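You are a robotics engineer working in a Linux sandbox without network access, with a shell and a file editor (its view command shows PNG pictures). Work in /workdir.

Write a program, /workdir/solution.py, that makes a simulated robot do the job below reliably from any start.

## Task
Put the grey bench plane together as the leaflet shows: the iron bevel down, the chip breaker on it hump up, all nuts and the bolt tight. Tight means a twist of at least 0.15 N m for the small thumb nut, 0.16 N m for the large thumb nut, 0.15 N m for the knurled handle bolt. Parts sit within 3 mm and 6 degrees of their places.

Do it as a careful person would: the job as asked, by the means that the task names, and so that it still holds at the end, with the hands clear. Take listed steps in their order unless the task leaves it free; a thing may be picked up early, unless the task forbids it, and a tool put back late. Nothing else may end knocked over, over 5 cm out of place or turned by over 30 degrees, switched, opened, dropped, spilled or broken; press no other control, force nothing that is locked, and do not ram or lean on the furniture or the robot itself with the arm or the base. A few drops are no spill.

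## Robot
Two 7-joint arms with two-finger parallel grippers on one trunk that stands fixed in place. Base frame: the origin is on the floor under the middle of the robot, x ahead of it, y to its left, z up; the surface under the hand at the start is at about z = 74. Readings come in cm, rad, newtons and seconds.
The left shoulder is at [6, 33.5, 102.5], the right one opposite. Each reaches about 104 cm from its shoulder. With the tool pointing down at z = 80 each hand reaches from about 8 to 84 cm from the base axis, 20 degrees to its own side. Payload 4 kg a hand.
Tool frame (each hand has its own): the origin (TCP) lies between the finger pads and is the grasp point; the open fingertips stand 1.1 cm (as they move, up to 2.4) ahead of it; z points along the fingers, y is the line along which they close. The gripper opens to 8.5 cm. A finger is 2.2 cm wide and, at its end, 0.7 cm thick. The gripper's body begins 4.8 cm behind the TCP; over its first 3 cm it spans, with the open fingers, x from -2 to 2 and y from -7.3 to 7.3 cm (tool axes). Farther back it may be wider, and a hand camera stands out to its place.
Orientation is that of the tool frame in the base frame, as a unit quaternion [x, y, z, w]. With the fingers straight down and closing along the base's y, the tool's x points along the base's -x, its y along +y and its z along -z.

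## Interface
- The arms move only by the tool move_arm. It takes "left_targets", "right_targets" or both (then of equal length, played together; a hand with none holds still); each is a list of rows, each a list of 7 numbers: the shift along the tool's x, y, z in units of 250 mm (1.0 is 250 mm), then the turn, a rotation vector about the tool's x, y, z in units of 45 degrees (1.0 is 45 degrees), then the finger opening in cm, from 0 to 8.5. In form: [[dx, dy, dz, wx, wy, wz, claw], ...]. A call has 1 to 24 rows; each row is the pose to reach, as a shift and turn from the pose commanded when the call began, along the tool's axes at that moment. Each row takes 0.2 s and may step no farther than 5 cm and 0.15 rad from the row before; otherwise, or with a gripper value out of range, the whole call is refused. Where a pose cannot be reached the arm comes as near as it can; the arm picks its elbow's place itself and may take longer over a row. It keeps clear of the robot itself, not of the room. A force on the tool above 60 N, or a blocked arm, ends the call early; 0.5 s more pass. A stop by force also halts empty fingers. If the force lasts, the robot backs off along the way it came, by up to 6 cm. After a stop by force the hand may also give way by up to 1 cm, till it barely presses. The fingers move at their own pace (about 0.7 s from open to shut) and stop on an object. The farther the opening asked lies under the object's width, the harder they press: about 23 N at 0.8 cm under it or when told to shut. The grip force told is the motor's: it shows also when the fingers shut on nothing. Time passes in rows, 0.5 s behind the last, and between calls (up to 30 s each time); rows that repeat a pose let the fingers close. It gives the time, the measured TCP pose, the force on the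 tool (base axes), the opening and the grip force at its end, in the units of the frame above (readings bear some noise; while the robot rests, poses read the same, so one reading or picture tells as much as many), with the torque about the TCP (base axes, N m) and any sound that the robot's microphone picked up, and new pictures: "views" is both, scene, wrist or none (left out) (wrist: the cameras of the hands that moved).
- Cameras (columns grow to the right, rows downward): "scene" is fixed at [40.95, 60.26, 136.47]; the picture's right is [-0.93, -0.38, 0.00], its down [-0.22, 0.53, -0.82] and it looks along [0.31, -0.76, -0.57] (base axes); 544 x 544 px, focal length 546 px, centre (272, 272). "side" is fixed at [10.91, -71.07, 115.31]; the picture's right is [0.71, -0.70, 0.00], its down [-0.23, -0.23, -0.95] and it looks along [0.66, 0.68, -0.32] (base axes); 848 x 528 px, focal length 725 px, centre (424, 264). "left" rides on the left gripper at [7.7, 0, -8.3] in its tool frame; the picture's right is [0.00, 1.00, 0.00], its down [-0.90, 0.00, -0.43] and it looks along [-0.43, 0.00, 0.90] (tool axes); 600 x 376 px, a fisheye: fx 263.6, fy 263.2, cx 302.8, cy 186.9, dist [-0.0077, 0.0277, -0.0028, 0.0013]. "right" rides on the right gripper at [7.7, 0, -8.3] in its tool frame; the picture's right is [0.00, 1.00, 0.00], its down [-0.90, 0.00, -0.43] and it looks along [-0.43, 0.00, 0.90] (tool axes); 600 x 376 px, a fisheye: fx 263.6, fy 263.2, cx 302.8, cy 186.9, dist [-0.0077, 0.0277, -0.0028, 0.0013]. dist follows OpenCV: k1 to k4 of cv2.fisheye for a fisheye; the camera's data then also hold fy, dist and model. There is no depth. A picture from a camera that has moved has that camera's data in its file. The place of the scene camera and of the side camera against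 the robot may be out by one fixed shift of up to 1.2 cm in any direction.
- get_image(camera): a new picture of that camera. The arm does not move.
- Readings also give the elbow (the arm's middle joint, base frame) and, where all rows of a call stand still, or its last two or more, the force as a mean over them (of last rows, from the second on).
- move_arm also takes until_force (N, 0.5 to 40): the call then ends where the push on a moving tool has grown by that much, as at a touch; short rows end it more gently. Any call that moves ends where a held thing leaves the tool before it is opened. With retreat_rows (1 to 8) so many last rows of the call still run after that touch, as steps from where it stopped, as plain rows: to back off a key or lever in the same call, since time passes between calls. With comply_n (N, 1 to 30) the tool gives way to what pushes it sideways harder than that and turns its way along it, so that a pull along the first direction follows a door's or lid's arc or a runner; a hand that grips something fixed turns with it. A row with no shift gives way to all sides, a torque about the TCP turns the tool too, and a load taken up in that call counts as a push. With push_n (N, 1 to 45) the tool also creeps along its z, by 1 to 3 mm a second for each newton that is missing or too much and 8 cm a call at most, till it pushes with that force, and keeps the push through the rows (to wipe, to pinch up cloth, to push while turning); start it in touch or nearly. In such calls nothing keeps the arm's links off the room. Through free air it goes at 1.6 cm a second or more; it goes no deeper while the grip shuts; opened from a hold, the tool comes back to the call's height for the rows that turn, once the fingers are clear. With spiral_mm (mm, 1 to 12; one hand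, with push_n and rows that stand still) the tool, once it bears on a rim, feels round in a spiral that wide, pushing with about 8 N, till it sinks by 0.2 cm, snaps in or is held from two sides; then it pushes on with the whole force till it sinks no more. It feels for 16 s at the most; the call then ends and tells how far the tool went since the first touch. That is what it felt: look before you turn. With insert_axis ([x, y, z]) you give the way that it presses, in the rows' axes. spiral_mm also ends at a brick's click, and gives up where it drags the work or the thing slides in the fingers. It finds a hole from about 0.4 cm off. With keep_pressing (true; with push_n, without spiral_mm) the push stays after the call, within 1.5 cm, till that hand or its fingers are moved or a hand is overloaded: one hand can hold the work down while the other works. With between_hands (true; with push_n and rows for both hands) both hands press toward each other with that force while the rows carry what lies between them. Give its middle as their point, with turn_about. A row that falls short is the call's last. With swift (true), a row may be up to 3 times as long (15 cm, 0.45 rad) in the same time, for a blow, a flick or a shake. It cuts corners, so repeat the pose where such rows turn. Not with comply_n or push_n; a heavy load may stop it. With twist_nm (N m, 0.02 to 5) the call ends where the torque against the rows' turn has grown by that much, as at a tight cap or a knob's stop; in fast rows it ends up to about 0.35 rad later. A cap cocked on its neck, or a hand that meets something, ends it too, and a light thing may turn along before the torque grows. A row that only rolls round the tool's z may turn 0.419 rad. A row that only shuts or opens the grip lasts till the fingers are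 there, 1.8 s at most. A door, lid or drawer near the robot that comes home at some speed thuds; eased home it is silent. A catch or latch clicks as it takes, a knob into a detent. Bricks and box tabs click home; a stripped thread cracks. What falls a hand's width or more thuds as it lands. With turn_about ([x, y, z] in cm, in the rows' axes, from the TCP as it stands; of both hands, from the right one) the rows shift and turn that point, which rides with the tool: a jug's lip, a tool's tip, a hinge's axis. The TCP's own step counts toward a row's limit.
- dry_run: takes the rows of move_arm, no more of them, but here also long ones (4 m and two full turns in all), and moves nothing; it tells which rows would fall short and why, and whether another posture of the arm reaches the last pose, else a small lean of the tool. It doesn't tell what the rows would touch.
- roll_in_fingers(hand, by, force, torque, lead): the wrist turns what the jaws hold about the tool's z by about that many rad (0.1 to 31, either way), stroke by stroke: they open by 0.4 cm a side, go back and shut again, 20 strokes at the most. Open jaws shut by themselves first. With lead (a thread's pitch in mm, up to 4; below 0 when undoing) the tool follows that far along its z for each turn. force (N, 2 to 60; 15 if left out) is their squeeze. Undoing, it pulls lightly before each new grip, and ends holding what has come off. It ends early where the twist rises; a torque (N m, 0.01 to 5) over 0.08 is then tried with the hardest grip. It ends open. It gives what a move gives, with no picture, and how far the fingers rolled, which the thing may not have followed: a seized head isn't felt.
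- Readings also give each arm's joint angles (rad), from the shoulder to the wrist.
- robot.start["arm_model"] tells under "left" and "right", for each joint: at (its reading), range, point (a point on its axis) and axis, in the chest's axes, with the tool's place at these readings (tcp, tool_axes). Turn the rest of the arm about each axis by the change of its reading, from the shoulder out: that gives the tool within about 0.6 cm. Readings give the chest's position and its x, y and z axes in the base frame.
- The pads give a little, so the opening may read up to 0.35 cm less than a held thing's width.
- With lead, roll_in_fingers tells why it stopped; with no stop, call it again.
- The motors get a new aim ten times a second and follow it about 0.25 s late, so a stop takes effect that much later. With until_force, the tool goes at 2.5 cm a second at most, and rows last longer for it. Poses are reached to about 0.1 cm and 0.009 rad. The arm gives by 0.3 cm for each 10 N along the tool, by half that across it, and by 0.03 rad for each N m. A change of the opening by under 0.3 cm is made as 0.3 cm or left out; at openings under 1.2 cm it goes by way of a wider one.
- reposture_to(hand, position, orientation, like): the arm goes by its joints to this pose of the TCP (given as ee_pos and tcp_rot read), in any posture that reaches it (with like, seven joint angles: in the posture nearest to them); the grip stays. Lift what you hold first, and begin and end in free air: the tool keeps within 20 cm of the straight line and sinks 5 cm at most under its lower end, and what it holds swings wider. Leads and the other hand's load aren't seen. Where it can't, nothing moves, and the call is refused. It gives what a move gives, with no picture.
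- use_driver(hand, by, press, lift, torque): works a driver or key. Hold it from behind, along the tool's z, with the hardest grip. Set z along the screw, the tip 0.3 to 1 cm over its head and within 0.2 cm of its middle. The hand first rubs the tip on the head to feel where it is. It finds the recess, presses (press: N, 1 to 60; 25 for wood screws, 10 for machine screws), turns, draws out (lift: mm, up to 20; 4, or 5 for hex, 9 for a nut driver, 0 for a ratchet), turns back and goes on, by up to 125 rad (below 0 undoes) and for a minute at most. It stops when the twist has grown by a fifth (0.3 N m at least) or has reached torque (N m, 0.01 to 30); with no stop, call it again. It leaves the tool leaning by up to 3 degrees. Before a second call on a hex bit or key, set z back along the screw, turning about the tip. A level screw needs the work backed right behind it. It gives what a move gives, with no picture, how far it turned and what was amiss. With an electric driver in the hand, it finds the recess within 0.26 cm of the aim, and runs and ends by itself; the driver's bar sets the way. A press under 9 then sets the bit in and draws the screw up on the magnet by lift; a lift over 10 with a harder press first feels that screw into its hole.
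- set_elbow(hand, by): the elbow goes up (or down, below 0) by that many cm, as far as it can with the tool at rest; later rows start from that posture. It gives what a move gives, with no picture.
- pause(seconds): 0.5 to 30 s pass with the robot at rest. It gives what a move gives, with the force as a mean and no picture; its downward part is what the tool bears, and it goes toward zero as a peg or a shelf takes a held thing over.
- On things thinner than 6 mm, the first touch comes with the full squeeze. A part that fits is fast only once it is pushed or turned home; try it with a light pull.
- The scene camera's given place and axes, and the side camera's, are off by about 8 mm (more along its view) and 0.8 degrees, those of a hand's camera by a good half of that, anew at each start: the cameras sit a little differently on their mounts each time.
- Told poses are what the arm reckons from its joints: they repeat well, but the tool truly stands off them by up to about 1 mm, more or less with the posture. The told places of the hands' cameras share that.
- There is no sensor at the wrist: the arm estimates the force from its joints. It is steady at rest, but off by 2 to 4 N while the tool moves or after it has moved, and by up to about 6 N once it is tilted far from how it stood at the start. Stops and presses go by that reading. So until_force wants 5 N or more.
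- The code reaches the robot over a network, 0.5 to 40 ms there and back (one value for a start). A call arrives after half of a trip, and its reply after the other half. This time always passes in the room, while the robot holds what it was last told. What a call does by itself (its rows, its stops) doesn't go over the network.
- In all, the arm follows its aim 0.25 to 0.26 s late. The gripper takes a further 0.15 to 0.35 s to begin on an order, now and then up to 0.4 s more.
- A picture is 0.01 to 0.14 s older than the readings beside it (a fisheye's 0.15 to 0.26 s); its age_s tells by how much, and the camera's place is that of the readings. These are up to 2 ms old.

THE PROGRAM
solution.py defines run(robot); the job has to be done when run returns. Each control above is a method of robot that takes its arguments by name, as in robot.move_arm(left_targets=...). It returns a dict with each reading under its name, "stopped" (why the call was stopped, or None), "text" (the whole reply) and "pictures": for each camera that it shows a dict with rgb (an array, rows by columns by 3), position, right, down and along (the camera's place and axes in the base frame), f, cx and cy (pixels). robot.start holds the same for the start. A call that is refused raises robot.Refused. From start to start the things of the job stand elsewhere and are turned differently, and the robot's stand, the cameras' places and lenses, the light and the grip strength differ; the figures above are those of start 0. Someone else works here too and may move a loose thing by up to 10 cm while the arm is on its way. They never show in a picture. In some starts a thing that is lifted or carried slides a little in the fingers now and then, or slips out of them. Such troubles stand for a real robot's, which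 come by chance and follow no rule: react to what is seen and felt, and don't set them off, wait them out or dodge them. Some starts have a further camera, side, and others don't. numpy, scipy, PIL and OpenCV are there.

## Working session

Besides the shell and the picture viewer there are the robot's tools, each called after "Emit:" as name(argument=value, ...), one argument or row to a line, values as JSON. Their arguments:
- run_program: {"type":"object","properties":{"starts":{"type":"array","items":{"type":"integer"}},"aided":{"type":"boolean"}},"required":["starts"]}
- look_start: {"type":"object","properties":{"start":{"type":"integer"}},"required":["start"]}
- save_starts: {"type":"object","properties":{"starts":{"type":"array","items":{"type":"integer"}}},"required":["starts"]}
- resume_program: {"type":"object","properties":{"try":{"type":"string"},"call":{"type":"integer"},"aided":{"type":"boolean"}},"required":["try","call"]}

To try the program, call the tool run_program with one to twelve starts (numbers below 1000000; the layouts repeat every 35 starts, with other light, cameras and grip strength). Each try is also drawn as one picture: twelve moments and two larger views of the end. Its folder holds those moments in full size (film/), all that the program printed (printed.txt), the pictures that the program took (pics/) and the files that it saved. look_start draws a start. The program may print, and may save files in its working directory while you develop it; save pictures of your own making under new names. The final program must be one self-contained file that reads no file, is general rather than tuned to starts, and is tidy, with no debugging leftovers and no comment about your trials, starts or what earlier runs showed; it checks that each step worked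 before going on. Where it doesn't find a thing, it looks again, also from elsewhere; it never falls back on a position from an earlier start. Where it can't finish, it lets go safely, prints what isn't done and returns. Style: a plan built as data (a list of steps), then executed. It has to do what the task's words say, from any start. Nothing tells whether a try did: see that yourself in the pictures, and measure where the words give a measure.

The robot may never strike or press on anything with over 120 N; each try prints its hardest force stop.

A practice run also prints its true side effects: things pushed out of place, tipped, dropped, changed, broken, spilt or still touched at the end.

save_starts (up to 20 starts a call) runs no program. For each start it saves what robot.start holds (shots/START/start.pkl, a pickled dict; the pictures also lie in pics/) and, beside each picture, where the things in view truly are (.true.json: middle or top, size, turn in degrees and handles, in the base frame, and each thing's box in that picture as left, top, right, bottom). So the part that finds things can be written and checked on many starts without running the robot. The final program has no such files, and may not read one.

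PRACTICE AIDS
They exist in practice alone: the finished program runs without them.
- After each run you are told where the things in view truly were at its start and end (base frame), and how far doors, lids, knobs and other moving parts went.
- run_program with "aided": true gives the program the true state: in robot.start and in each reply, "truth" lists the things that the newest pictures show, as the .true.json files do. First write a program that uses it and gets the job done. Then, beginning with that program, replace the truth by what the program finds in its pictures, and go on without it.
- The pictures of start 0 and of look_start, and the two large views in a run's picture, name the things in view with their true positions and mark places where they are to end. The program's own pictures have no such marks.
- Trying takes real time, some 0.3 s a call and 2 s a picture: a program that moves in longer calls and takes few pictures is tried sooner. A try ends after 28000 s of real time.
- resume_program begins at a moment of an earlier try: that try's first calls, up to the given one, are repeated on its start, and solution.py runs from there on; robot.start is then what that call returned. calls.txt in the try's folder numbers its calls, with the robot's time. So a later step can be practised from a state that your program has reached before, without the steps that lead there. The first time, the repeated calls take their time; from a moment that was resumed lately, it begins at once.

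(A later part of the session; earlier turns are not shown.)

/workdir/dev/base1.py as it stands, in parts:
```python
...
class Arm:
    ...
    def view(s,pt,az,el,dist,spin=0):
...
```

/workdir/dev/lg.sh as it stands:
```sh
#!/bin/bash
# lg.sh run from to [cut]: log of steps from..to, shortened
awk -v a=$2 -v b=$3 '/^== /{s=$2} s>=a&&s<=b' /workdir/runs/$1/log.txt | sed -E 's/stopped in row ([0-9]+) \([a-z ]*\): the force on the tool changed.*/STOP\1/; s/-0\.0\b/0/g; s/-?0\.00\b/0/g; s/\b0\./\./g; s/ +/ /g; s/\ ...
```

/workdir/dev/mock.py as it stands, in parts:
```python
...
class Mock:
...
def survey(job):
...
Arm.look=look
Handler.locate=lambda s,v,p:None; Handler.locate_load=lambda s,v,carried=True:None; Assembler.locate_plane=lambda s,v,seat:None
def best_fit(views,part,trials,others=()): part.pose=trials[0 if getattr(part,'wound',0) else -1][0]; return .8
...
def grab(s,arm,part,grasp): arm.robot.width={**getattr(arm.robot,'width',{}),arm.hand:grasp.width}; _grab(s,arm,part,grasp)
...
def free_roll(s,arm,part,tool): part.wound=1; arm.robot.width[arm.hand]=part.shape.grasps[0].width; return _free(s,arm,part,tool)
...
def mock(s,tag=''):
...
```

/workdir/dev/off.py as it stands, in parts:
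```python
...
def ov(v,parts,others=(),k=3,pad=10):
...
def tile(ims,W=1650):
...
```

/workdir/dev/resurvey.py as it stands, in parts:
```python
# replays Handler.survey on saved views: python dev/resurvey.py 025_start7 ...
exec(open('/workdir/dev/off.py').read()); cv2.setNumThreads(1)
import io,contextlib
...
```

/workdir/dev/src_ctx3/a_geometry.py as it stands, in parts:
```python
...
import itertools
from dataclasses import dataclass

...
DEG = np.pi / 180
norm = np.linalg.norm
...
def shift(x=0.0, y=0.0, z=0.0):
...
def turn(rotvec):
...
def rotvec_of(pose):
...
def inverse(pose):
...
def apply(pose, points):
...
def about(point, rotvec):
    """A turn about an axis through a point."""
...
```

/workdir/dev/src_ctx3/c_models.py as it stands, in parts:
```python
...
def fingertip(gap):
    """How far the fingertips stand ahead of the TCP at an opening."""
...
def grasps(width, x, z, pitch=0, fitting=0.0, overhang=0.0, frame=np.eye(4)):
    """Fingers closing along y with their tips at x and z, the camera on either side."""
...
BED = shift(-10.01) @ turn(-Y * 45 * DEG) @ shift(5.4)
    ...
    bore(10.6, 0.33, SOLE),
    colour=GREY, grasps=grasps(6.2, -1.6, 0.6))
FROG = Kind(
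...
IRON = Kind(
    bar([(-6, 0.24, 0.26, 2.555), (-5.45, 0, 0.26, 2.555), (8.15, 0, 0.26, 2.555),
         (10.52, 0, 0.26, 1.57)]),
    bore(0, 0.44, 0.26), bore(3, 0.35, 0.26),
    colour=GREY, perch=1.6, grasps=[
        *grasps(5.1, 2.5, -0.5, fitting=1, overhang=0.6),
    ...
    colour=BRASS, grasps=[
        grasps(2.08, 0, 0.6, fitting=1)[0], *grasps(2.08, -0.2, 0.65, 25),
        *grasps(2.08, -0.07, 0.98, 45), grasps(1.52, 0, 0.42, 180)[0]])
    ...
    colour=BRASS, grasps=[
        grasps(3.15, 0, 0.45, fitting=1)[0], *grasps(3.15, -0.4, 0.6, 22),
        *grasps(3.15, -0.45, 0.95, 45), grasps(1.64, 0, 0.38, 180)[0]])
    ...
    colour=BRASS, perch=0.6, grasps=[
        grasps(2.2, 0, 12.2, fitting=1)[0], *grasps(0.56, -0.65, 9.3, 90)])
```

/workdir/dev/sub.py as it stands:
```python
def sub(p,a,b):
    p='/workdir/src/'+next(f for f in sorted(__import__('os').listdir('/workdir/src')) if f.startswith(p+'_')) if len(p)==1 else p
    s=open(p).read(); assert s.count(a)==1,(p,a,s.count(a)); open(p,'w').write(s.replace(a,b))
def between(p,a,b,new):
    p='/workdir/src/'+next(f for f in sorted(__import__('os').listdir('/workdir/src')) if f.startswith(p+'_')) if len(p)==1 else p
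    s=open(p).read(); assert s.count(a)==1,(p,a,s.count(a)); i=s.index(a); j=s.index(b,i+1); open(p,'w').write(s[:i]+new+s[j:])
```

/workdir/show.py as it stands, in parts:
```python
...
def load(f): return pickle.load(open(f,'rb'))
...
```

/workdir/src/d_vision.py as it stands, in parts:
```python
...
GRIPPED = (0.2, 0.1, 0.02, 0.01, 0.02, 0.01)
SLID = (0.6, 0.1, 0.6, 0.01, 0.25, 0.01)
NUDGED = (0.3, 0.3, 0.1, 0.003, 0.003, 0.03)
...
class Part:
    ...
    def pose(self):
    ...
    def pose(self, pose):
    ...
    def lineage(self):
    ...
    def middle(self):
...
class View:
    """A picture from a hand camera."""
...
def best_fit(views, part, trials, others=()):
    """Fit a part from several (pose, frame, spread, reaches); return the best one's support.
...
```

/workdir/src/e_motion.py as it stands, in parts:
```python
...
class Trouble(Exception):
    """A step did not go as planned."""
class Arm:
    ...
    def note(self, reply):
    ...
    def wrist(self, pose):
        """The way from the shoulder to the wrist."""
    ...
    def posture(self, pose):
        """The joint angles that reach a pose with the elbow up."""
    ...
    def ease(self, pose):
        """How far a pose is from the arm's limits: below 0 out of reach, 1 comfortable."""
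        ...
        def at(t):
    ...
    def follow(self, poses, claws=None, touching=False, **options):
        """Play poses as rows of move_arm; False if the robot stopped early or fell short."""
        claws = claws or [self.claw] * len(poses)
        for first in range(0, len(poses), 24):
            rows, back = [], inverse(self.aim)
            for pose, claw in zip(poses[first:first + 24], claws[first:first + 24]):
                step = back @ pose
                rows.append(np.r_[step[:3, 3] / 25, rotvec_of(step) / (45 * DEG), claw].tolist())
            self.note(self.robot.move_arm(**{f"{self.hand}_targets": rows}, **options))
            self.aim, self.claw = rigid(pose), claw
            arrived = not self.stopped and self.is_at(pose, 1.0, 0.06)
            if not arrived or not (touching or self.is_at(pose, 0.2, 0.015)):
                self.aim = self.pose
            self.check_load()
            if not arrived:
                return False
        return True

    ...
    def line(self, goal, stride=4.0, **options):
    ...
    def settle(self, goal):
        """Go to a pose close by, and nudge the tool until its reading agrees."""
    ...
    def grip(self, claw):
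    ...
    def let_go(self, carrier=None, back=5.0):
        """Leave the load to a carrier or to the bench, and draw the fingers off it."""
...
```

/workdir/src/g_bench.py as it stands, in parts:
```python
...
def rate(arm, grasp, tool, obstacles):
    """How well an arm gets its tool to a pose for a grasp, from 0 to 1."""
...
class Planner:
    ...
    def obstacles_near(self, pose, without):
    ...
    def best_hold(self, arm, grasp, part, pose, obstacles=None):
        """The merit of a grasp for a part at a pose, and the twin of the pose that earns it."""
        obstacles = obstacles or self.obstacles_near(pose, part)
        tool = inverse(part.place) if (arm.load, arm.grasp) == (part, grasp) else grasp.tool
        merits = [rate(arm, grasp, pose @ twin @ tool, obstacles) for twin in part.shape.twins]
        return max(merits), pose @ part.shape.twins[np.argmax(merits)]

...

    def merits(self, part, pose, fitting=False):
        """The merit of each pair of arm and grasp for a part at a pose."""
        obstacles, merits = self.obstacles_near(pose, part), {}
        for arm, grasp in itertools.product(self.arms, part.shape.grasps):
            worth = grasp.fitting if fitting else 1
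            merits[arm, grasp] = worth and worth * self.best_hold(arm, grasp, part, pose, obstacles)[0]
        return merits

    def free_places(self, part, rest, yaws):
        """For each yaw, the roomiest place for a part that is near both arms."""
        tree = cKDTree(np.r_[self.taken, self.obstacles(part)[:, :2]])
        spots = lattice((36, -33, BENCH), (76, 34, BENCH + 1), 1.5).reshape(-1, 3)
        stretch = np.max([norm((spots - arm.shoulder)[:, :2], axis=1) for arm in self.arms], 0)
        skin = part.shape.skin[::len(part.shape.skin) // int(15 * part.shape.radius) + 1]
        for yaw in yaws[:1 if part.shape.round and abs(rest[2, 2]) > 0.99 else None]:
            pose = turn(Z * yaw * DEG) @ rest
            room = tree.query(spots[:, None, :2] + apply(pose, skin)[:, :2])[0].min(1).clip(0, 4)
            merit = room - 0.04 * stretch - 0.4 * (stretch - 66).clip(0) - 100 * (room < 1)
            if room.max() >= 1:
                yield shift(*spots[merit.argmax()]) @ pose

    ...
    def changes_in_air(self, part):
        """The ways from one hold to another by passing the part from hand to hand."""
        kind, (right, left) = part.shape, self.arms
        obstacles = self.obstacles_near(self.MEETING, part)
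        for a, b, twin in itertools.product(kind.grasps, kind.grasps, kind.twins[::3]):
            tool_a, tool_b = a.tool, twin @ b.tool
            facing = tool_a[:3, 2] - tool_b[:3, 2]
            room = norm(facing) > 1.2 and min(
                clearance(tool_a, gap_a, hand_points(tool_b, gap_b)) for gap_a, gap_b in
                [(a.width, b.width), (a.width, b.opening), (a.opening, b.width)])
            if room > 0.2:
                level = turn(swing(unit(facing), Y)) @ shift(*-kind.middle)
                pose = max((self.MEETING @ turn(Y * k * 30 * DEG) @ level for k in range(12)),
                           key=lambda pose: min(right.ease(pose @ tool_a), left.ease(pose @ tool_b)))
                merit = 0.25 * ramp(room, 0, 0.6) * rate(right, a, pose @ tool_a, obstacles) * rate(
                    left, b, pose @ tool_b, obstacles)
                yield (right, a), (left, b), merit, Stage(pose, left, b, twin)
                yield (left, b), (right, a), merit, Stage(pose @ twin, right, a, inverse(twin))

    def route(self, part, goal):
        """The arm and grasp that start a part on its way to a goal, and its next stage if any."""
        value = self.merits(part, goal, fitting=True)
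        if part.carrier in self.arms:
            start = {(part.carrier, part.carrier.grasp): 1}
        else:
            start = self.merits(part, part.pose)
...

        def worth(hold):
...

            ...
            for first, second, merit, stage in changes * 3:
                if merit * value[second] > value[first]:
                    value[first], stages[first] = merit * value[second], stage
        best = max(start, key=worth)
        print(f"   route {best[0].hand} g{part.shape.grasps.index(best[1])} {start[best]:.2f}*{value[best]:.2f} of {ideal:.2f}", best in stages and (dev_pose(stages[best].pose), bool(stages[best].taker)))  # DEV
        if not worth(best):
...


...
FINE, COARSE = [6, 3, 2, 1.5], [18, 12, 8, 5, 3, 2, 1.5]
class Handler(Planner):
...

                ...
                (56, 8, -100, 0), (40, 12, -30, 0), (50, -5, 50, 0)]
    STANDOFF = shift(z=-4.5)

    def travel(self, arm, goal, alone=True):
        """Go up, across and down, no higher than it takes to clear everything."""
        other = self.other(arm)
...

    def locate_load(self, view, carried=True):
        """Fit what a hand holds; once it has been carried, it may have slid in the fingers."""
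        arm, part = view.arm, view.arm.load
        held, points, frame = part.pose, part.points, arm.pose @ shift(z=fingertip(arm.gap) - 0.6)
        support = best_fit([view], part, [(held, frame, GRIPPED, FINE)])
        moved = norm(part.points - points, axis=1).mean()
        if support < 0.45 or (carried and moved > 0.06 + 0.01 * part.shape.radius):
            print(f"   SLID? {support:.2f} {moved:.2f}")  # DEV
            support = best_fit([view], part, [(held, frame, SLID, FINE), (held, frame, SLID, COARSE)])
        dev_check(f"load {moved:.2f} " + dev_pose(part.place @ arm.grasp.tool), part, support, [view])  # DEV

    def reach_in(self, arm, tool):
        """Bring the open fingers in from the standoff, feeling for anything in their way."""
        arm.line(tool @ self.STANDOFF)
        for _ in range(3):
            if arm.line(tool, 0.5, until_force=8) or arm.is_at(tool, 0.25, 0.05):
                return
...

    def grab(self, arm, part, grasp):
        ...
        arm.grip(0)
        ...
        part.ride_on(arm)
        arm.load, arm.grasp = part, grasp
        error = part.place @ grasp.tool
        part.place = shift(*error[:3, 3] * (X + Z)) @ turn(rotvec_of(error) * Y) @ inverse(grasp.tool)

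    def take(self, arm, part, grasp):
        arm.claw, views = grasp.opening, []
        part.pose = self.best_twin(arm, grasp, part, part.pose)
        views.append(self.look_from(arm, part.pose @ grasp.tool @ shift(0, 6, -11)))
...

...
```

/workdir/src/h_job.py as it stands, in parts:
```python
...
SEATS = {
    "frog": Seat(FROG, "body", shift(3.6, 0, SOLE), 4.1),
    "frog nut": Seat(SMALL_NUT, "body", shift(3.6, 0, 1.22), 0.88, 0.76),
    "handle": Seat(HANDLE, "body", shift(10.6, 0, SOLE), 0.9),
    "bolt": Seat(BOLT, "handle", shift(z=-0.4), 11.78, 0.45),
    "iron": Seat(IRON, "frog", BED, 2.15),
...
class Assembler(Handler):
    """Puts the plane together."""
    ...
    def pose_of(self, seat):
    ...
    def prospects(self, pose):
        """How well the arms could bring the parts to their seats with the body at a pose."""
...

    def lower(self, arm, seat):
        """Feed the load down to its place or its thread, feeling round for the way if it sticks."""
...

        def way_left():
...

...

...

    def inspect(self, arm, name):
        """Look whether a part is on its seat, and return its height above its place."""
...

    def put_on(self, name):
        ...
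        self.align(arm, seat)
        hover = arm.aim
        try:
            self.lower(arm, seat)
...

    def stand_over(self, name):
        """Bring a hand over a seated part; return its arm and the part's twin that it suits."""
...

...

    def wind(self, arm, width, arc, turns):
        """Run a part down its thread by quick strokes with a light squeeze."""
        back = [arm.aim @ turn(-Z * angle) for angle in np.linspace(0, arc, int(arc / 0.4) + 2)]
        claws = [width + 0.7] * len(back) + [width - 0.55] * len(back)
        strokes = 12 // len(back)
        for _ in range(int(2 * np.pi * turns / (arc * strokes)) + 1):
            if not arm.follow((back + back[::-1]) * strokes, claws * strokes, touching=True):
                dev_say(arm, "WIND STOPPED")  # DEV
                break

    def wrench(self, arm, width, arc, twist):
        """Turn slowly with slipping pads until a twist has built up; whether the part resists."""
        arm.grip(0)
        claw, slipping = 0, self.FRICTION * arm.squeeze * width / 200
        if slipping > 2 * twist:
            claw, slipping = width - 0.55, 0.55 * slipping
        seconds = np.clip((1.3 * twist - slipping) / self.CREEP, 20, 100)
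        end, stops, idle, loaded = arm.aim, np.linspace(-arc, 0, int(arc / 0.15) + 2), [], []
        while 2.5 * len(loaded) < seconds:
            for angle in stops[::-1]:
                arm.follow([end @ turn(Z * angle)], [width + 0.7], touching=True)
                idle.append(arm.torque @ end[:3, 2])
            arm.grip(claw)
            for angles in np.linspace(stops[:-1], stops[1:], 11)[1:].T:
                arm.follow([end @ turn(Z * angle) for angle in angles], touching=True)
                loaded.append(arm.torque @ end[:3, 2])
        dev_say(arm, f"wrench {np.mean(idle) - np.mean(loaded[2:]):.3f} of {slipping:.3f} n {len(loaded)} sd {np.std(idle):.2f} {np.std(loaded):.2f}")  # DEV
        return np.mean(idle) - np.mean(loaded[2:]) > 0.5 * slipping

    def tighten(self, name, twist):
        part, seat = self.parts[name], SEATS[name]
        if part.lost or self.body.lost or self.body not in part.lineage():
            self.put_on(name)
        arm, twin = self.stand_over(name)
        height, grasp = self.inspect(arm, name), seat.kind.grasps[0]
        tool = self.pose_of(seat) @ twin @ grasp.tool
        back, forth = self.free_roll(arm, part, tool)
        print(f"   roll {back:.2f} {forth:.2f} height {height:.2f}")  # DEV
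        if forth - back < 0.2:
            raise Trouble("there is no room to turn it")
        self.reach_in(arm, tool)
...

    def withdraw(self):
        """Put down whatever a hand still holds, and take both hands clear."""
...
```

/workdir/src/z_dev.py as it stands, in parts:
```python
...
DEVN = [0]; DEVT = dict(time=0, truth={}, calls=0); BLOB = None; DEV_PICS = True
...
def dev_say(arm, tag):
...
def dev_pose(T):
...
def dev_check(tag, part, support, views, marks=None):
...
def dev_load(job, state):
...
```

```bash
cd /workdir && for r in 020_start164 021_start164 023_start94 024_start164; do echo "## $r"; cat runs/$r/printed.txt runs/$r/log.txt 2>/dev/null | tail -22 | cut -c1-200; done
```

```text
## 020_start164
140s start [54.28 19.93 84.01] F [ 0.1  0.9 -0.4] T [-0.07  0.04  0.06] gap 2.8 0.1 taken
156.0 12.0 None [([54.4, 19.9, 81.7], 164.0)]
172.5 12.0 None [([54.2, 19.9, 81.6], 119.0)]
189.1 12.6 None [([54.3, 20.0, 81.5], 74.0)]
205.6 11.7 None [([54.2, 20.0, 81.4], -116.0)]
0.4 20.6 -0.01 0.0 [-2.6  1.7  0.5] 0.0 [([54.2, 20.0, 81.4], -120.0)]
0.4 20.7 0.11 0.1 [-2.5  0.3  1. ] 0.0 [([54.2, 20.0, 81.4], -120.0)]
0.4 20.5 0.02 -0.02 [-2.3  1.   0.6] 0.0 [([54.2, 20.0, 81.4], -121.0)]
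0.4 20.1 0.02 0.03 [-2.9  1.1  1.1] -0.0 [([54.3, 20.0, 81.4], -121.0)]
0.1 20.8 0.11 0.15 [-2.1  0.7  0.9] 0.0018 [([54.3, 20.0, 81.4], -121.0)]
0.1 21.3 0.09 0.11 [-3.   0.7  1.2] 0.0 [([54.3, 20.0, 81.4], -121.0)]
0.1 20.2 0.16 0.11 [-2.2  0.5  1.2] 0.0 [([54.3, 20.0, 81.4], -121.0)]
0.04 20.7 0.16 0.02 [-3.3  1.   0.2] 0.0045 [([54.3, 20.0, 81.4], -122.0)]
0.04 21.0 0.12 -0.03 [-2.9  0.3 -0.3] 0.0089 [([54.3, 20.0, 81.4], -122.0)]
263s {'by': 0.4, 'force': 60, 'torque': 0.2} [54.19 19.85 83.49] F [ 0.1 -1.7  0. ] T [ 0.35 -0.01  0.05] gap 3.16 0.1 fingers rolled: 0.157 strokes: 2 stopped: the twist at the wrist rose to the torq
[-0.042  0.017 -0.071  0.002  0.056  0.016  0.215] [([54.4, 20.0, 81.4], -123.0)]
269s {'by': 0.4, 'force': 60, 'torque': 0.2} [54.18 19.87 83.51] F [-0.4  0.   0. ] T [-0.02  0.04  0.1 ] gap 3.16 0.2 fingers rolled: 0.401 strokes: 1
[-0.051  0.03  -0.1   -0.002  0.089  0.035  0.328] [([54.4, 20.0, 81.4], -123.0)]
309s {'by': 3, 'force': 40, 'torque': 0.22, 'lead': 1.25} [54.43 19.98 83.6 ] F [0. 0. 0.] T [ 0.18  0.13 -0.06] gap 3.2 0.1 fingers rolled: 3.002 strokes: 5
[-0.068  0.051 -0.133 -0.007  0.113  0.051  0.424] [([54.4, 20.0, 81.4], -125.0)]
## 021_start164
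83.45 83.85 [0.3 5.2 6.4] 12.4
83.82 [0.5 5.2 6.7]
83.81 [0.5 5.1 6.6]
open 83.82 [-0.4  0.5 -0.1] [([54.4, 20.1, 81.9], -150.0)]
free 0.05 -0.12 -0.13 -0.0066 -0.0066
free 0.05 0.04 0.04 -0.0065 -0.0085
free 0.05 -0.08 -0.08 -0.0013 -0.0032
free 0.05 0.01 0.0 -0.0026 -0.0026
free -0.05 -0.03 -0.03 0.0012 0.0012
free -0.05 0.01 0.0 -0.0027 -0.0027
free -0.05 0.07 0.08 -0.0066 -0.0046
free -0.05 0.07 0.07 -0.002 -0.002
free 0.02 0.03 0.04 -0.0054 -0.0054
free 0.02 0.08 0.07 -0.0023 -0.0023
free 0.02 0.21 0.22 -0.0074 -0.0074
free 0.02 0.06 0.06 -0.0034 -0.0053
free 0.2 0.1 0.07 -0.004 -0.004
free 0.2 0.02 0.0 -0.0041 -0.0041
free 0.2 0.05 0.06 -0.0008 -0.0025
free -0.2 0.05 0.04 -0.0014 -0.0014
free -0.2 0.0 0.02 -0.0021 -0.0021
free -0.2 -0.03 -0.04 -0.0053 -0.0014
## 023_start94
[-88, -116]
fine 16.1
2.08/0.26 2.08/0.08 2.08/0.01 2.08/0.11 2.08/0.03 2.08/0.06 2.08/0.19 2.08/0.13 2.05/0.16 2.05/0.05 2.05/0.26 2.08/0.12 2.08/-0.01 2.08/0.17 2.08/-0.05 2.08/-0.01 2.08/-0.06 2.08/0.02 2.08/0.10 2.05/0
MARK 254.7
18.7 3 0.1 [-88, -121] 2.05/-0.02 2.05/0.13* 2.05/-0.03* 2.05/-0.22* [-88, -121]
17.6 4 0.4 [-88, -121] 2.05/0.03* 2.05/-0.04 2.05/-0.03* 2.05/0.00* [-88, -121]
16.2 4 0.4 [-89, -122] 2.08/-0.17* 2.05/-0.04* 2.08/0.00* 2.08/-0.01 [-89, -122]
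17.8 4 0.4 [-88, -122] 2.08/0.00* 2.08/-0.07* 2.08/-0.13* 2.08/0.16* [-88, -122]
18.9 1 0.1 [-88, -122] 2.08/0.28* 2.08/-0.08* 2.08/-0.16* 2.08/-0.10* [-88, -123]
19.3 3 0.4 [-88, -123] 2.08/0.03* 2.08/0.00* 2.08/-0.01* 2.08/-0.20* [-88, -124]
32.7 1 0.1 [-88, -127] 2.08/0.06* 2.08/-0.02* 2.08/0.14* 2.08/0.06* [-88, -128]
32.8 3 0.4 [-88, -129] 2.08/-0.10* 2.08/0.10* 2.08/0.14* 2.08/0.08* [-88, -130]
32.1 6 0.4 [-88, -131] 2.08/0.32* 2.08/0.25* 2.08/0.49* 2.08/0.28* [-88, -132]
## 024_start164
[-87, -116]
fast 208 -34 -34 -35 -36 -36 -37 260 20.9
loosened 1
slow 273 -34 -36 -36 -37 -38 -40 345 21.2
stuck
long 381 -38 -39 -40 -40 -40 -41 447 20.8
stuck
impact 484 -39 -39 -39 -40 -41 -41 541 21.0
stuck
```

```bash
cd /workdir && for s in 11 13; do dev/lg.sh 026_start$s 8 11 150 | grep -E "==|route|grab|lower|SPIRAL|catch|inspect|SLID"; done
```

```text
== 8 lay the iron on the frog, bevel down t=800 call=380 real=1181
 route left g0 .91*.48 of .44 False
 820s grab F [1. -.1 1.7] gap 5.08 37.1
 844s lower .33 [-.03 -.01 .33|0 -.1 -.2] F [2.2 .2 -.5] gap 5.08 36.9 STOP22
 847s v61 iron inspect [-.02 -.02 -.01|.0 .1 .0] s=.76 err [-.09 .06 -.12] tilt 45 yaw -92.0
== 9 lay the chip breaker on the iron, hump up t=847 call=411 real=1253
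 route left g0 .91*.40 of .37 False
 860s grab F [2. .8 .7] gap 5.08 36.6
 886s lower .15 [.01 .02 .15|.2 -.1 0] F [1.8 .2 1.9] gap 5.08 36.1 STOP19
 889s v68 breaker inspect [-.03 -.01 .01|.0 .4 .0] s=.69 err [-.05 .1 -.04] tilt 45 yaw -92.0
== 10 lay the lever cap on the chip breaker t=889 call=442 real=1316
 route left g1 .97*.18 of .18 False
 905s grab F [-1.1 -.7 1.] gap 2.48 37.4
 SLID? .68 .14
 930s lower .34 [-.08 .01 .34|0 -.2 0] F [3. 2.3 .2] gap 2.48 36.4 STOP18
 934s v76 cap inspect [-.02 .02 .09|-.2 -.3 .1] s=.83 err [-.06 -.1 .06] tilt 45 yaw -92.0
== 11 start the large thumb nut t=934 call=475 real=1397
 route left g0 .96*.34 of .32 False
 952s grab F [.8 -.9 .3] gap 3.19 36.6
 972s lower -.02 [.04 -.04 .73|.1 .1 139.9] F [1.5 2.7 3.6] gap 3.19 36.9
 975s catch None rise .01 [0 .20 .70|.9 -.7 100.8] F [4.7 -2.1 -.9] gap 3.19 36.8
 980s v83 large nut inspect [.05 -.08 .45|.3 .1 -.1] s=.50 err [-.18 -.25 -.33] tilt 45 yaw 104.0
== 8 lay the iron on the frog, bevel down t=591 call=298 real=903
 route left g0 .92*.79 of .73 False
 609s grab F [.8 -.1 .8] gap 5.07 38.7
 636s lower .44 [.04 .03 .45|.1 .2 -.1] F [-.7 2.5 -.2] gap 5.07 38.8 STOP20
 640s v57 iron inspect [-.03 .05 0|.0 .1 .0] s=.89 err [.1 -. -.12] tilt 45 yaw -88.0
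== 9 lay the chip breaker on the iron, hump up t=640 call=333 real=972
 route left g0 .89*.67 of .59 False
 651s grab F [1.7 .2 .8] gap 5.11 39.3
 673s lower .21 [-.02 .05 .21|-.2 .2 -.3] F [.8 3.4 .1] gap 5.11 39.0 STOP20
 676s v64 breaker inspect [-.03 .01 .09|.1 .6 .3] s=.76 err [.06 .05 .] tilt 45 yaw -87.0
== 10 lay the lever cap on the chip breaker t=676 call=361 real=1023
 route left g0 .90*.25 of .23 False
 689s grab F [1.2 .5 2.4] gap 2.54 39.1
 SLID? .71 .13
 713s lower .14 [.03 .03 .14|.1 .2 .0] F [.7 3.2 -2.1] gap 2.54 38.6 STOP19
 717s v71 cap inspect [.01 .04 .14|-.1 -.2 .2] s=.63 err [.16 -.07 .23] tilt 45 yaw -88.0
== 11 start the large thumb nut t=717 call=394 real=1092
 route left g1 .96*.19 of .38 ('[46.50 1.50 74.00|.0 0 .0]', False)
 737s grab F [.6 .2 -1.1] gap 3.08 39.4
 route left g0 1.00*.39 of .39 False
 766s grab F [2. -.1 1.6] gap 3.08 39.2
 SLID? .80 .12
 786s lower -.04 [-.09 0 .71|-.3 -.1 19.7] F [1.6 2. -2.4] gap 3.08 38.6 STOP8
 789s catch None rise 0 [-.04 .10 .70|0 .3 -20.2] F [4. -.3 -6.1] gap 3.08 38.8
 794s v82 large nut inspect [-.05 .03 .59|-.1 -.1 -.2] s=.82 err [.1 -.03 -.21] tilt 45 yaw -24.0
```

```bash
cd /workdir && cp -r src dev/src_ctx4 && cat > /tmp/e.py <<'E'
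exec(open('/workdir/dev/sub.py').read())
sub('c','grasps(2.08, 0, 0.6, fitting=1)[0]','grasps(2.08, 0, 0.3, fitting=1, overhang=0.3)[0]')
sub('c','grasps(3.15, 0, 0.45, fitting=1)[0]','grasps(3.15, 0, 0.25, fitting=1, overhang=0.2)[0]')
sub('c','grasps(2.2, 0, 12.2, fitting=1)[0]','grasps(2.2, 0, 11.75, fitting=1, overhang=0.4)[0]')
sub('e','''        claws = claws or [self.claw] * len(poses)
''','''        claws, touching = claws or [self.claw] * len(poses), touching or bool(options)
''')
sub('g','''        tool = inverse(part.place) if (arm.load, arm.grasp) == (part, grasp) else grasp.tool
''','''        tool = inverse(part.place) if grasp is arm.grasp else grasp.tool
''')
between('g','    def merits(self','    def free_places','''    def holds(self, part):
        """The pairs of arm and grasp that can hold a part, with the one that does so now."""
        return [*itertools.product(self.arms, part.shape.grasps),
                *((arm, arm.grasp) for arm in self.arms if arm.load is part)]

    def merits(self, part, pose, fitting=False):
        """The merit of each hold for a part at a pose."""
        obstacles, merits = self.obstacles_near(pose, part), {}
        for hold in self.holds(part):
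            worth = hold[1].fitting if fitting else 1
            merits[hold] = worth and worth * self.best_hold(*hold, part, pose, obstacles)[0]
        return merits

''')
sub('g','''        for a, b, twin in itertools.product(kind.grasps, kind.grasps, kind.twins[::3]):
''','''        choices = [[grasp for arm, grasp in self.holds(part) if arm is side] for side in self.arms]
        for a, b, twin in itertools.product(*choices, kind.twins[::3]):
''')
sub('g','''        tool = inverse(part.place) if grasp is arm.grasp else grasp.tool
        merits = [rate(arm, grasp, pose @ twin @ tool, obstacles) for twin in part.shape.twins]
        return max(merits), pose @ part.shape.twins[np.argmax(merits)]
''','''        twins = pose @ np.array(part.shape.twins)
        merits = [rate(arm, grasp, twin @ grasp.tool, obstacles) for twin in twins]
        return max(merits), twins[np.argmax(merits)]
''')
sub('g','''                if merit * value[second] > value[first]:
''','''                if merit * value[second] > value[first] and second[1] in part.shape.grasps:
''')
sub('g','g{part.shape.grasps.index(best[1])}','g{[*part.shape.grasps, best[1]].index(best[1])}')
between('g','        arm.load, arm.grasp = part, grasp\n','    def take(','''        error = part.place @ grasp.tool
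        part.place = shift(*error[:3, 3] * (X + Z)) @ turn(rotvec_of(error) * Y) @ inverse(grasp.tool)
        arm.load, arm.grasp = part, replace(grasp, tool=inverse(part.place))
        arm.nominal = grasp  # DEV

''')
sub('a','import dataclass','import dataclass, replace')
between('g','    def locate_load','    def reach_in','''    def locate_load(self, view, carried=True):
        """Fit what a hand holds; once it has been carried, it may have slid in the fingers."""
        arm, part = view.arm, view.arm.load
        held, points, pinch = part.pose, part.points, arm.pose @ shift(z=fingertip(arm.gap) - 0.6)
        support = best_fit([view], part, [(held, pinch, GRIPPED, FINE)])
        moved = norm(part.points - points, axis=1).mean()
        if carried and (support < 0.55 or moved > 0.08 + 0.01 * part.shape.radius):
            print(f"   SLID? {support:.2f} {moved:.2f}")  # DEV
            support = best_fit([view], part, [
                (pinch @ slide @ inverse(pinch) @ held, pinch, SLID, reaches)
                for slide in self.SLIDES for reaches in (FINE, COARSE)])
        arm.grasp.tool = inverse(part.place)
        dev_check(f"load {moved:.2f} " + dev_pose(part.place @ arm.nominal.tool), part, support, [view])  # DEV
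        return support

''')
sub('g','''    STANDOFF = shift(z=-4.5)
''','''    STANDOFF = shift(z=-4.5)
    SLIDES = [np.eye(4), *(shift(z=0.3) @ turn((X * roll + Y * pitch) * DEG)
                           for pitch in (0, 15, -15, 30, -30) for roll in (0, 8, -8, 16, -16))]
''')
sub('d','SLID = (0.6, 0.1, 0.6, 0.01, 0.25, 0.01)','SLID = (0.6, 0.1, 0.6, 0.05, 0.15, 0.02)')
E
python3 /tmp/e.py; cat > /tmp/t.py <<'E'
exec(open('/workdir/dev/off.py').read()); cv2.setNumThreads(1)
class R:
    start=pickle.load(open('/workdir/shots/5/start.pkl','rb'))
def restore(run,n):
    p,r,h,m,st,tr=pickle.load(open(f'/workdir/runs/{run}/v{n:03d}.pkl','rb'))
    job=Assembler(R); DEVT['job']=job; DEVT['now']=tr; DEVN[0]=n; dev_load(job,st)
    for a in job.arms:
        a.note({**r,'text':''})
        for q in job.parts.values():
            if q.carrier is a: a.load=q; a.nominal=q.shape.grasps[0]; a.grasp=replace(a.nominal)
    arm=next(a for a in job.arms if a.hand==h)
    return job,arm,View(p,arm)
E
cp /tmp/t.py dev/rs.py; cat >> /tmp/t.py <<'E'
import os; os.chdir('/tmp'); ims=[]
for n in (60,61,62):
    job,arm,v=restore('026_start5',n); t=time.time(); job.locate_load(v); print(time.time()-t); ims.append(ov(v,[arm.load]))
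tile(ims)
E
OMP_NUM_THREADS=1 python3 /tmp/t.py
```

```text
   SLID? 0.24 0.10
   0s v60 bolt load 0.10 [-0.23 -0.30 0.77|-12.0 5.4 0.5] s=0.87  err [-0.16 -0.12  0.02] tilt 13 yaw -38.0
0.870574951171875
   SLID? 0.19 0.12
   0s v61 bolt load 0.12 [-0.25 -0.28 0.89|-11.7 3.9 0.4] s=0.81  err [-0.31 -0.31 -0.16] tilt 14 yaw -38.0
0.501821756362915
   SLID? 0.39 0.05
   0s v62 bolt load 0.05 [-0.23 -0.28 0.82|-11.8 5.0 -0.1] s=0.89  err [-0.17 -0.11 -0.09] tilt 13 yaw -37.0
0.4094996452331543
```

```bash
cd /workdir && cat > /tmp/e.py <<'E'
exec(open('/workdir/dev/sub.py').read())
between('h','    def lower(self','    def inspect','''    def way_left(self, part, seat):
        """How far a part has yet to go down to its place or to the mouth of its thread."""
        return apply(inverse(self.pose_of(seat)), part.middle)[2] - seat.kind.middle[2] - seat.thread

    def feed(self, arm, seat):
        """Move the load down its seat's axis until it bears; return how far it went."""
        axis, way = self.pose_of(seat)[:3, 2], self.way_left(arm.load, seat)
        ahead = (arm.pose - arm.aim)[:3, 3] @ axis
        arm.slide((ahead - way - 0.3) * axis, np.clip(way / 20, 0.15, 0.4), until_force=6)
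        dev_say(arm, f"lower {self.way_left(arm.load, seat):.2f} " + dev_pose(inverse(self.pose_of(seat)) @ arm.load.pose))  # DEV
        return way - self.way_left(arm.load, seat)

    def lower(self, arm, seat):
        """Feed the load down to its place or its thread, feeling round for the way if it sticks."""
        axis, spirals = self.pose_of(seat)[:3, 2], [3, 5]
        slack = 0.3 + (0.2 * seat.thread or 0.7 * arm.grasp.overhang)
        for _ in range(12):
            stuck = self.feed(arm, seat) < 0.15
            if self.way_left(arm.load, seat) < slack:
                return
            if stuck and not spirals:
                break
            if stuck:
                arm.follow([arm.aim], push_n=8, spiral_mm=spirals.pop(0),
                           insert_axis=(-axis @ arm.aim[:3, :3]).tolist())
                dev_say(arm, f"SPIRAL " + dev_pose(inverse(self.pose_of(seat)) @ arm.load.pose))  # DEV
                arm.aim = arm.pose
        raise Trouble("it does not go down on its seat")

    def catch_thread(self, arm, seat):
        """Turn the load on the mouth of its thread until a pull no longer lifts it."""
        axis, landed = self.pose_of(seat)[:3, 2], arm.pose
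        for nudge in [None, *self.NUDGES]:
            if nudge:
                arm.slide(0.4 * axis, 0.1, until_force=8)
                arm.settle(shift(*0.6 * axis) @ landed @ shift(*nudge))
                self.feed(arm, seat)
            arm.line(shift(*-0.15 * axis) @ arm.pose, touching=True)
            arm.follow([about(arm.load.middle, -axis * angle) @ arm.aim
                        for angle in np.linspace(0, self.FIRST_TURN, 7)[1:]], touching=True)
            pressed = arm.pose
            arm.slide(0.42 * axis, touching=True)
            dev_say(arm, f"catch {nudge} rise {(arm.pose - pressed)[:3, 3] @ axis:.2f} " + dev_pose(inverse(self.pose_of(seat)) @ arm.load.pose))  # DEV
            if (arm.pose - pressed)[:3, 3] @ axis < 0.12:
                arm.slide(-0.27 * axis, touching=True)
                return
        raise Trouble("the thread does not take")

    def insert(self, arm, seat):
        """Leave the load on its seat, or lift it off again if it does not go on."""
        part = arm.load
        try:
            self.lower(arm, seat)
            if seat.thread:
                self.catch_thread(arm, seat)
            arm.let_go(self.parts[seat.base])
        except Trouble:
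            way = seat.entry + 2 - self.way_left(part, seat)
            arm.slide(way * self.pose_of(seat)[:3, 2], 0.5, until_force=15)
            if arm.load:
                raise

''')
between('h','        hover = arm.aim\n','    def stand_over','''        self.insert(arm, seat)
        self.inspect(arm, name)

''')
between('h','    def wind(self','    def withdraw','''    def wind(self, arm, width, arc, turns):
        """Run a part down its thread by quick strokes with a light squeeze."""
        steps = max(1, round(arc / 0.41))
        angles = np.r_[0.02, np.linspace(0.04, min(arc, 0.04 + 0.41 * steps), steps + 1)]
        stroke = [arm.aim @ turn(Z * angle) for angle in (*-angles, *angles - angles[-1])]
        claws = [width + 0.7] * len(angles) + [width - 0.55] * len(angles)
        count = int(2 * np.pi * turns / (angles[-1] - 0.04)) + 1
        if not arm.follow(stroke * count, claws * count, touching=True):
            dev_say(arm, "WIND STOPPED")  # DEV
            pass  # DEV

    def wrench(self, arm, width, arc, twist):
        """Turn slowly with slipping pads until a twist has built up; False if nothing resists."""
        arm.grip(0)
        claw, slipping = 0, self.FRICTION * arm.squeeze * width / 200
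        if slipping > 2 * twist:
            claw, slipping = width - 0.55, 0.55 * slipping
        seconds = np.clip((1.3 * twist - slipping) / self.CREEP, 15, 100)
        stroke = [arm.aim @ turn(Z * angle) for angle in np.linspace(-min(arc, 0.36), 0, 24)]
        felt = []
        while 5 * len(felt) < seconds:
            arm.follow(stroke[:1], [width + 0.7], touching=True)
            arm.grip(claw)
            arm.follow(stroke, touching=True)
            loaded = arm.torque
            arm.grip(width + 0.7)
            felt.append((arm.torque - loaded) @ arm.aim[:3, 2])
            if len(felt) > 1 and max(felt[-2:]) < 0.45 * slipping:
                dev_say(arm, f"wrench FREE {np.round(felt, 2)} of {slipping:.3f}")  # DEV
                return False
        dev_say(arm, f"wrench {np.round(felt, 2)} of {slipping:.3f}")  # DEV
        return True

    def tighten(self, name, twist):
        part, seat = self.parts[name], SEATS[name]
        if part.lost or self.body.lost or self.body not in part.lineage():
            self.put_on(name)
        arm, twin = self.stand_over(name)
        height, grasp = self.inspect(arm, name), seat.kind.grasps[0]
        tool = self.pose_of(seat) @ twin @ grasp.tool @ shift(z=-grasp.overhang)
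        back, forth = self.free_roll(arm, part, tool)
        print(f"   roll {back:.2f} {forth:.2f} height {height:.2f}")  # DEV
        if forth - back < 0.2:
            raise Trouble("there is no room to turn it")
        self.reach_in(arm, tool)
        for turns in (min(height + 0.25, seat.thread) / self.LEAD + 0.5, 1, 2, 3):
            arm.settle(tool @ turn(Z * forth))
            self.wind(arm, grasp.width, forth - back, turns)
            tight = self.wrench(arm, grasp.width, forth - back, twist)
            if tight:
                break
        arm.line(tool)
        arm.line(tool @ self.STANDOFF, 2.0)
        height = self.inspect(arm, name)
        if not tight:
            part.pose = part.pose @ twin
            self.grab(arm, part, grasp)
            self.insert(arm, seat)
            raise Trouble("it was not on its thread")
        if height > 0.3:
            raise Trouble("it is not all the way down")

''')
sub('h','''        if not arm.follow(stroke * count, claws * count, touching=True):
            dev_say(arm, "WIND STOPPED")  # DEV
            pass  # DEV
''','''        arm.follow(stroke * count, claws * count, touching=True)
        dev_say(arm, f"wound {turns:.1f} turns in {count}")  # DEV
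''')
sub('h','''        felt = []
        while 5 * len(felt) < seconds:
            arm.follow(stroke[:1], [width + 0.7], touching=True)
''','''        felt = []
        arm.grip(width + 0.7)
        while 5 * len(felt) < seconds:
            arm.follow(stroke[:1], touching=True)
''')
E
python3 /tmp/e.py; sed -i 's/^Handler.locate=lambda s,v,p:None; Handler.locate_load=lambda s,v,carried=True:None;/Handler.locate=lambda s,v,p:None; Handler.locate_load=lambda s,v,carried=True:.8;/' dev/mock.py
export OMP_NUM_THREADS=1; (python3 dev/mock.py 7 3 > /tmp/m1.txt 2>&1 &  python3 dev/mock.py 28 9 > /tmp/m2.txt 2>&1; wait); cat /tmp/m1.txt /tmp/m2.txt; grep -E "prospects|route" /tmp/mock7.txt | head -14;  grep -E "prospects|route" /tmp/mock3.txt | head -12
```

```text
7  63s sim 41 pics 12 ease 1.0 R0:0.0 R0:0.0 R0:0.0 R0:0.0 R0:0.0 R0:0.0 arcs [] Trying to stand the body within reach: no hand can get it there.
3  62s sim 41 pics 12 ease 1.0 R0:0.0 R0:0.0 R0:0.0 R0:0.0 R0:0.0 R0:0.0 arcs [] Trying to stand the body within reach: no hand can get it there.
28  172s sim 41 pics 12 ease 1.0 R0:0.0 R0:0.0 R0:0.0 R0:0.0 R0:0.0 R0:0.0 arcs [] Trying to stand the body within reach: no hand can get it there.
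9  60s sim 41 pics 12 ease 1.0 R0:0.0 R0:0.0 R0:0.0 R0:0.0 R0:0.0 R0:0.0 arcs [] Trying to stand the body within reach: no hand can get it there.
   prospects [50.70 17.40 74.00|0.0 0.0 -90.0] [0.98 1.   0.69 1.   0.31 0.25 0.39 1.   0.99 0.7  1.  ]
   prospects [54.96 9.56 74.00|-0.0 -0.0 -120.0] [0.97 1.   0.68 1.   0.67 0.66 0.69 1.   1.   0.7  1.  ]
   prospects [53.72 12.45 74.00|-0.0 -0.0 -105.0] [0.97 1.   0.68 1.   0.6  0.58 0.63 1.   1.   0.7  1.  ]
   prospects [51.00 13.91 74.00|-0.0 -0.0 -90.0] [0.98 1.   0.69 1.   0.36 0.3  0.44 1.   1.   0.7  1.  ]
   prospects [54.28 16.95 74.00|-0.0 -0.0 -75.0] [0.98 1.   0.69 0.9  0.28 0.14 0.39 1.   1.   0.7  1.  ]
   prospects [56.04 14.06 74.00|-0.0 -0.0 -60.0] [0.99 1.   0.69 0.49 0.   0.   0.   1.   1.   0.7  1.  ]
   prospects [57.77 9.73 74.00|-0.0 -0.0 -45.0] [0.99 1.   0.49 0.1  0.1  0.09 0.09 0.08 1.   0.88 1.  ]
   prospects [60.94 5.46 74.00|-0.0 -0.0 -30.0] [1.   1.   0.   0.   0.19 0.19 0.19 0.7  1.   1.   1.  ]
   prospects [61.05 4.22 74.00|-0.0 -0.0 -15.0] [1.   1.   0.   0.   0.18 0.18 0.19 0.7  1.   1.   1.  ]
   prospects [61.09 4.50 74.00|0.0 -0.0 0.0] [0.99 1.   0.   0.   0.18 0.14 0.35 0.74 1.   1.   1.  ]
   route right g0 0.54*0.00 of 0.00 False
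   prospects [50.70 17.40 74.00|0.0 0.0 -90.0] [0.98 1.   0.69 1.   0.31 0.25 0.39 1.   0.99 0.7  1.  ]
   prospects [54.96 9.56 74.00|-0.0 -0.0 -120.0] [0.97 1.   0.68 1.   0.67 0.66 0.69 1.   1.   0.7  1.  ]
   prospects [53.72 12.45 74.00|-0.0 -0.0 -105.0] [0.97 1.   0.68 1.   0.6  0.58 0.63 1.   1.   0.7  1.  ]
   prospects [58.10 -2.90 74.00|0.0 0.0 173.0] [0.42 1.   0.45 1.   0.   0.   0.   0.   0.28 0.   0.  ]
   prospects [59.46 -3.94 74.00|-0.0 -0.0 -120.0] [0.68 1.   0.72 1.   0.85 0.81 0.82 0.71 0.7  0.7  0.7 ]
   prospects [55.22 3.45 74.00|-0.0 -0.0 -105.0] [0.68 1.   0.98 1.   0.75 0.72 0.77 1.   0.7  0.7  0.7 ]
   prospects [55.50 0.41 74.00|-0.0 -0.0 -90.0] [0.88 1.   0.88 1.   0.72 0.67 0.75 1.   0.89 0.7  0.7 ]
   prospects [52.78 0.45 74.00|-0.0 -0.0 -75.0] [0.96 1.   0.92 1.   0.2  0.   0.36 1.   1.   0.7  1.  ]
   prospects [60.54 2.06 74.00|-0.0 -0.0 -60.0] [0.97 1.   0.63 0.79 0.38 0.16 0.48 0.91 0.99 0.7  0.81]
   prospects [59.27 0.73 74.00|-0.0 -0.0 -45.0] [0.97 1.   0.54 0.62 0.18 0.18 0.19 0.7  1.   0.7  1.  ]
   prospects [60.94 0.96 74.00|-0.0 -0.0 -30.0] [0.98 1.   0.   0.   0.19 0.18 0.19 0.7  1.   0.7  1.  ]
   prospects [61.05 -0.28 74.00|-0.0 -0.0 -15.0] [0.98 0.97 0.   0.   0.16 0.15 0.17 0.7  1.   0.7  1.  ]
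   prospects [61.09 0.00 74.00|0.0 -0.0 0.0] [0.99 0.87 0.   0.   0.55 0.43 0.63 1.   1.   0.7  1.  ]
   route right g0 0.41*0.00 of 0.00 False
   prospects [58.10 -2.90 74.00|0.0 0.0 173.0] [0.42 1.   0.45 1.   0.   0.   0.   0.   0.28 0.   0.  ]
```

```bash
cd /workdir && sed -i 's/grasps=grasps(6.2, -1.6, 0.6))/grasps=grasps(6.2, -1.6, 0.6, fitting=1))/' src/c_models.py && cat > /tmp/t.py <<'E'
__name__='x'
exec(open('/workdir/dev/mock.py').read())
for S in range(35):
    m=Mock(S); job=Assembler(m); DEVT['job']=job; job.sweep=lambda:0; survey(job); print(S,end=''); job.prospects(job.body.pose)
print(m.start['arm_model']['left']['range'])
for yaw in (-120,-90,-75,-60,-30,0):
    T=at(54,14,74,yaw)@SEATS['frog'].place@BED@IRON.grasps[0].tool; a=job.arms[1]; print(yaw,a.posture(T),norm(a.wrist(T)),a.ease(T),a.ease(T@shift(z=-6)))
E
OMP_NUM_THREADS=1 python3 /tmp/t.py | sed 's/prospects//; s/ 74.00|0.0 0.0//'
```

```text
0    [66.00 -6.00 -90.0] [0.92 1.   0.67 0.2  0.96 0.96 0.96 1.   0.7  0.7  0.96]
1    [60.20 -5.80 73.0] [0.98 1.   0.97 0.19 0.13 0.12 0.72 0.7  1.   1.   1.  ]
2    [47.50 -3.70 74.00|-0.0 -0.0 -104.0] [0.68 1.   0.76 1.   0.62 0.57 0.66 1.   1.   1.   1.  ]
3    [58.10 -2.90 173.0] [0.42 1.   0.45 1.   0.   0.   0.   0.   0.28 0.   0.  ]
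4    [61.00 9.00 -90.0] [0.98 1.   0.96 1.   0.81 0.78 0.84 0.7  1.   0.7  1.  ]
5    [51.50 4.80 74.00|-0.0 -0.0 -101.0] [0.98 1.   0.69 1.   0.61 0.57 0.65 1.   1.   0.7  1.  ]
6    [60.50 -1.40 74.00|-0.0 -0.0 -178.0] [0.22 1.   0.39 1.   0.   0.   0.   0.   0.   0.   0.  ]
7    [50.70 17.40 -90.0] [0.98 1.   0.69 1.   0.31 0.25 0.39 1.   0.99 0.7  1.  ]
8    [69.70 -4.20 -59.0] [0.22 0.09 0.   0.   0.96 0.96 0.96 1.   1.   0.7  1.  ]
9    [62.30 21.00 -3.0] [1.   1.   0.36 0.02 0.19 0.19 0.19 1.   1.   0.7  1.  ]
10    [68.60 13.70 74.00|-0.0 -0.0 -95.0] [0.97 1.   0.38 0.05 0.96 0.94 0.96 1.   1.   0.7  1.  ]
11    [55.50 11.90 74.00|-0.0 -0.0 -91.0] [0.98 1.   0.98 1.   0.6  0.57 0.64 1.   1.   0.7  1.  ]
12    [66.40 6.70 -3.0] [0.69 0.58 0.   0.   0.23 0.19 0.39 0.7  0.7  1.   0.7 ]
13    [62.40 -5.40 -87.0] [0.96 1.   0.96 1.   0.96 0.96 0.96 0.7  1.   0.7  0.7 ]
14    [50.20 -3.10 74.00|-0.0 -0.0 -102.0] [0.98 1.   0.69 1.   0.69 0.65 0.73 1.   1.   1.   1.  ]
15    [64.20 -9.80 75.0] [0.98 1.   0.   0.   0.17 0.16 0.86 1.   0.67 0.68 1.  ]
16    [59.70 6.30 -18.0] [1.   1.   0.   0.   0.19 0.19 0.19 0.7  0.7  1.   1.  ]
17    [67.60 -0.20 179.0] [0.   0.98 0.21 0.2  0.   0.   0.   0.   0.   0.   0.  ]
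18    [62.20 2.90 -74.0] [0.84 1.   0.97 0.18 0.8  0.74 0.84 1.   0.7  0.7  1.  ]
19    [56.90 -4.80 74.00|-0.0 -0.0 -92.0] [0.93 1.   0.67 1.   0.85 0.82 0.88 1.   1.   1.   1.  ]
20    [69.80 -2.40 -83.0] [0.   0.65 0.41 0.4  0.96 0.96 0.96 1.   1.   0.67 0.59]
21    [62.90 4.30 74.00|-0.0 -0.0 -97.0] [0.98 1.   0.91 1.   0.93 0.91 0.94 1.   0.7  0.7  0.7 ]
22    [63.40 4.80 -12.0] [0.7  0.63 0.   0.   0.19 0.19 0.19 0.7  1.   0.7  1.  ]
23    [68.40 14.60 88.0] [0.   0.94 0.97 0.2  0.18 0.91 0.9  0.94 0.59 0.35 0.28]
24    [55.30 7.70 -88.0] [0.98 1.   0.96 1.   0.62 0.57 0.66 1.   1.   1.   1.  ]
25    [55.40 -3.80 -78.0] [0.96 1.   0.97 1.   0.64 0.56 0.69 1.   0.7  1.   1.  ]
26    [64.70 7.10 74.00|-0.0 -0.0 -91.0] [0.68 1.   0.59 0.15 0.93 0.91 0.95 1.   1.   0.7  1.  ]
27    [55.10 6.00 74.00|-0.0 -0.0 -95.0] [0.98 0.7  0.85 1.   0.65 0.61 0.68 1.   1.   0.7  1.  ]
28    [76.70 12.10 88.0] [0. 0. 0. 0. 0. 0. 0. 0. 0. 0. 0.]
29    [50.60 -0.60 74.00|-0.0 -0.0 -93.0] [0.77 1.   0.98 1.   0.57 0.52 0.63 1.   1.   1.   1.  ]
30    [71.60 5.30 74.00|-0.0 -0.0 -94.0] [0.   0.   0.   0.   0.96 0.95 0.94 0.96 0.78 0.68 0.37]
31    [48.40 -0.20 -82.0] [0.98 1.   0.96 1.   0.   0.   0.19 1.   1.   1.   1.  ]
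32    [60.90 -5.90 -17.0] [0.98 1.   0.   0.   0.27 0.12 0.71 0.7  1.   0.7  0.7 ]
33    [46.70 11.40 74.00|-0.0 -0.0 -179.0] [0.69 1.   0.61 1.   0.   0.   0.   0.   1.   0.7  1.  ]
34    [48.90 20.10 -11.0] [1.   1.   1.   0.2  0.19 0.19 0.19 0.7  1.   0.7  1.  ]
[[-3.05433, 3.05433], [-2.19911, 2.19911], [-3.05433, 3.05433], [0.03491, 2.53073], [-3.05433, 3.05433], [-2.04204, 2.04204], [-3.05433, 3.05433]]
-120 [-0.019  1.038  0.     1.253 -0.665  1.378  2.426] 59.88596472694602 0.34777460455658993 0.44493867384359387
-90 [-0.09   0.858  0.     1.738 -1.032  0.963  2.461] 48.140648727899624 0.2788738608914745 0.42220756588760455
-75 [-0.084  0.788  0.     1.959 -1.35   0.794  2.583] 41.91766962468886 0.034476102751848536 0.24739066848724267
-60 [-0.032  0.738  0.     2.156 -1.807  0.696  2.797] 36.03249004241756 -0.3949613753416674 -0.12160527665934762
-30 [ 0.271  0.704  0.     2.403 -2.88   0.752  3.129] 28.317353806065448 -1.7010461147114242 -1.5401545989784315
0 [ 0.681  0.711  0.     2.318  2.379  0.701 -3.031] 31.00236721640061 -0.8625014400513082 -0.6658758298613145
```

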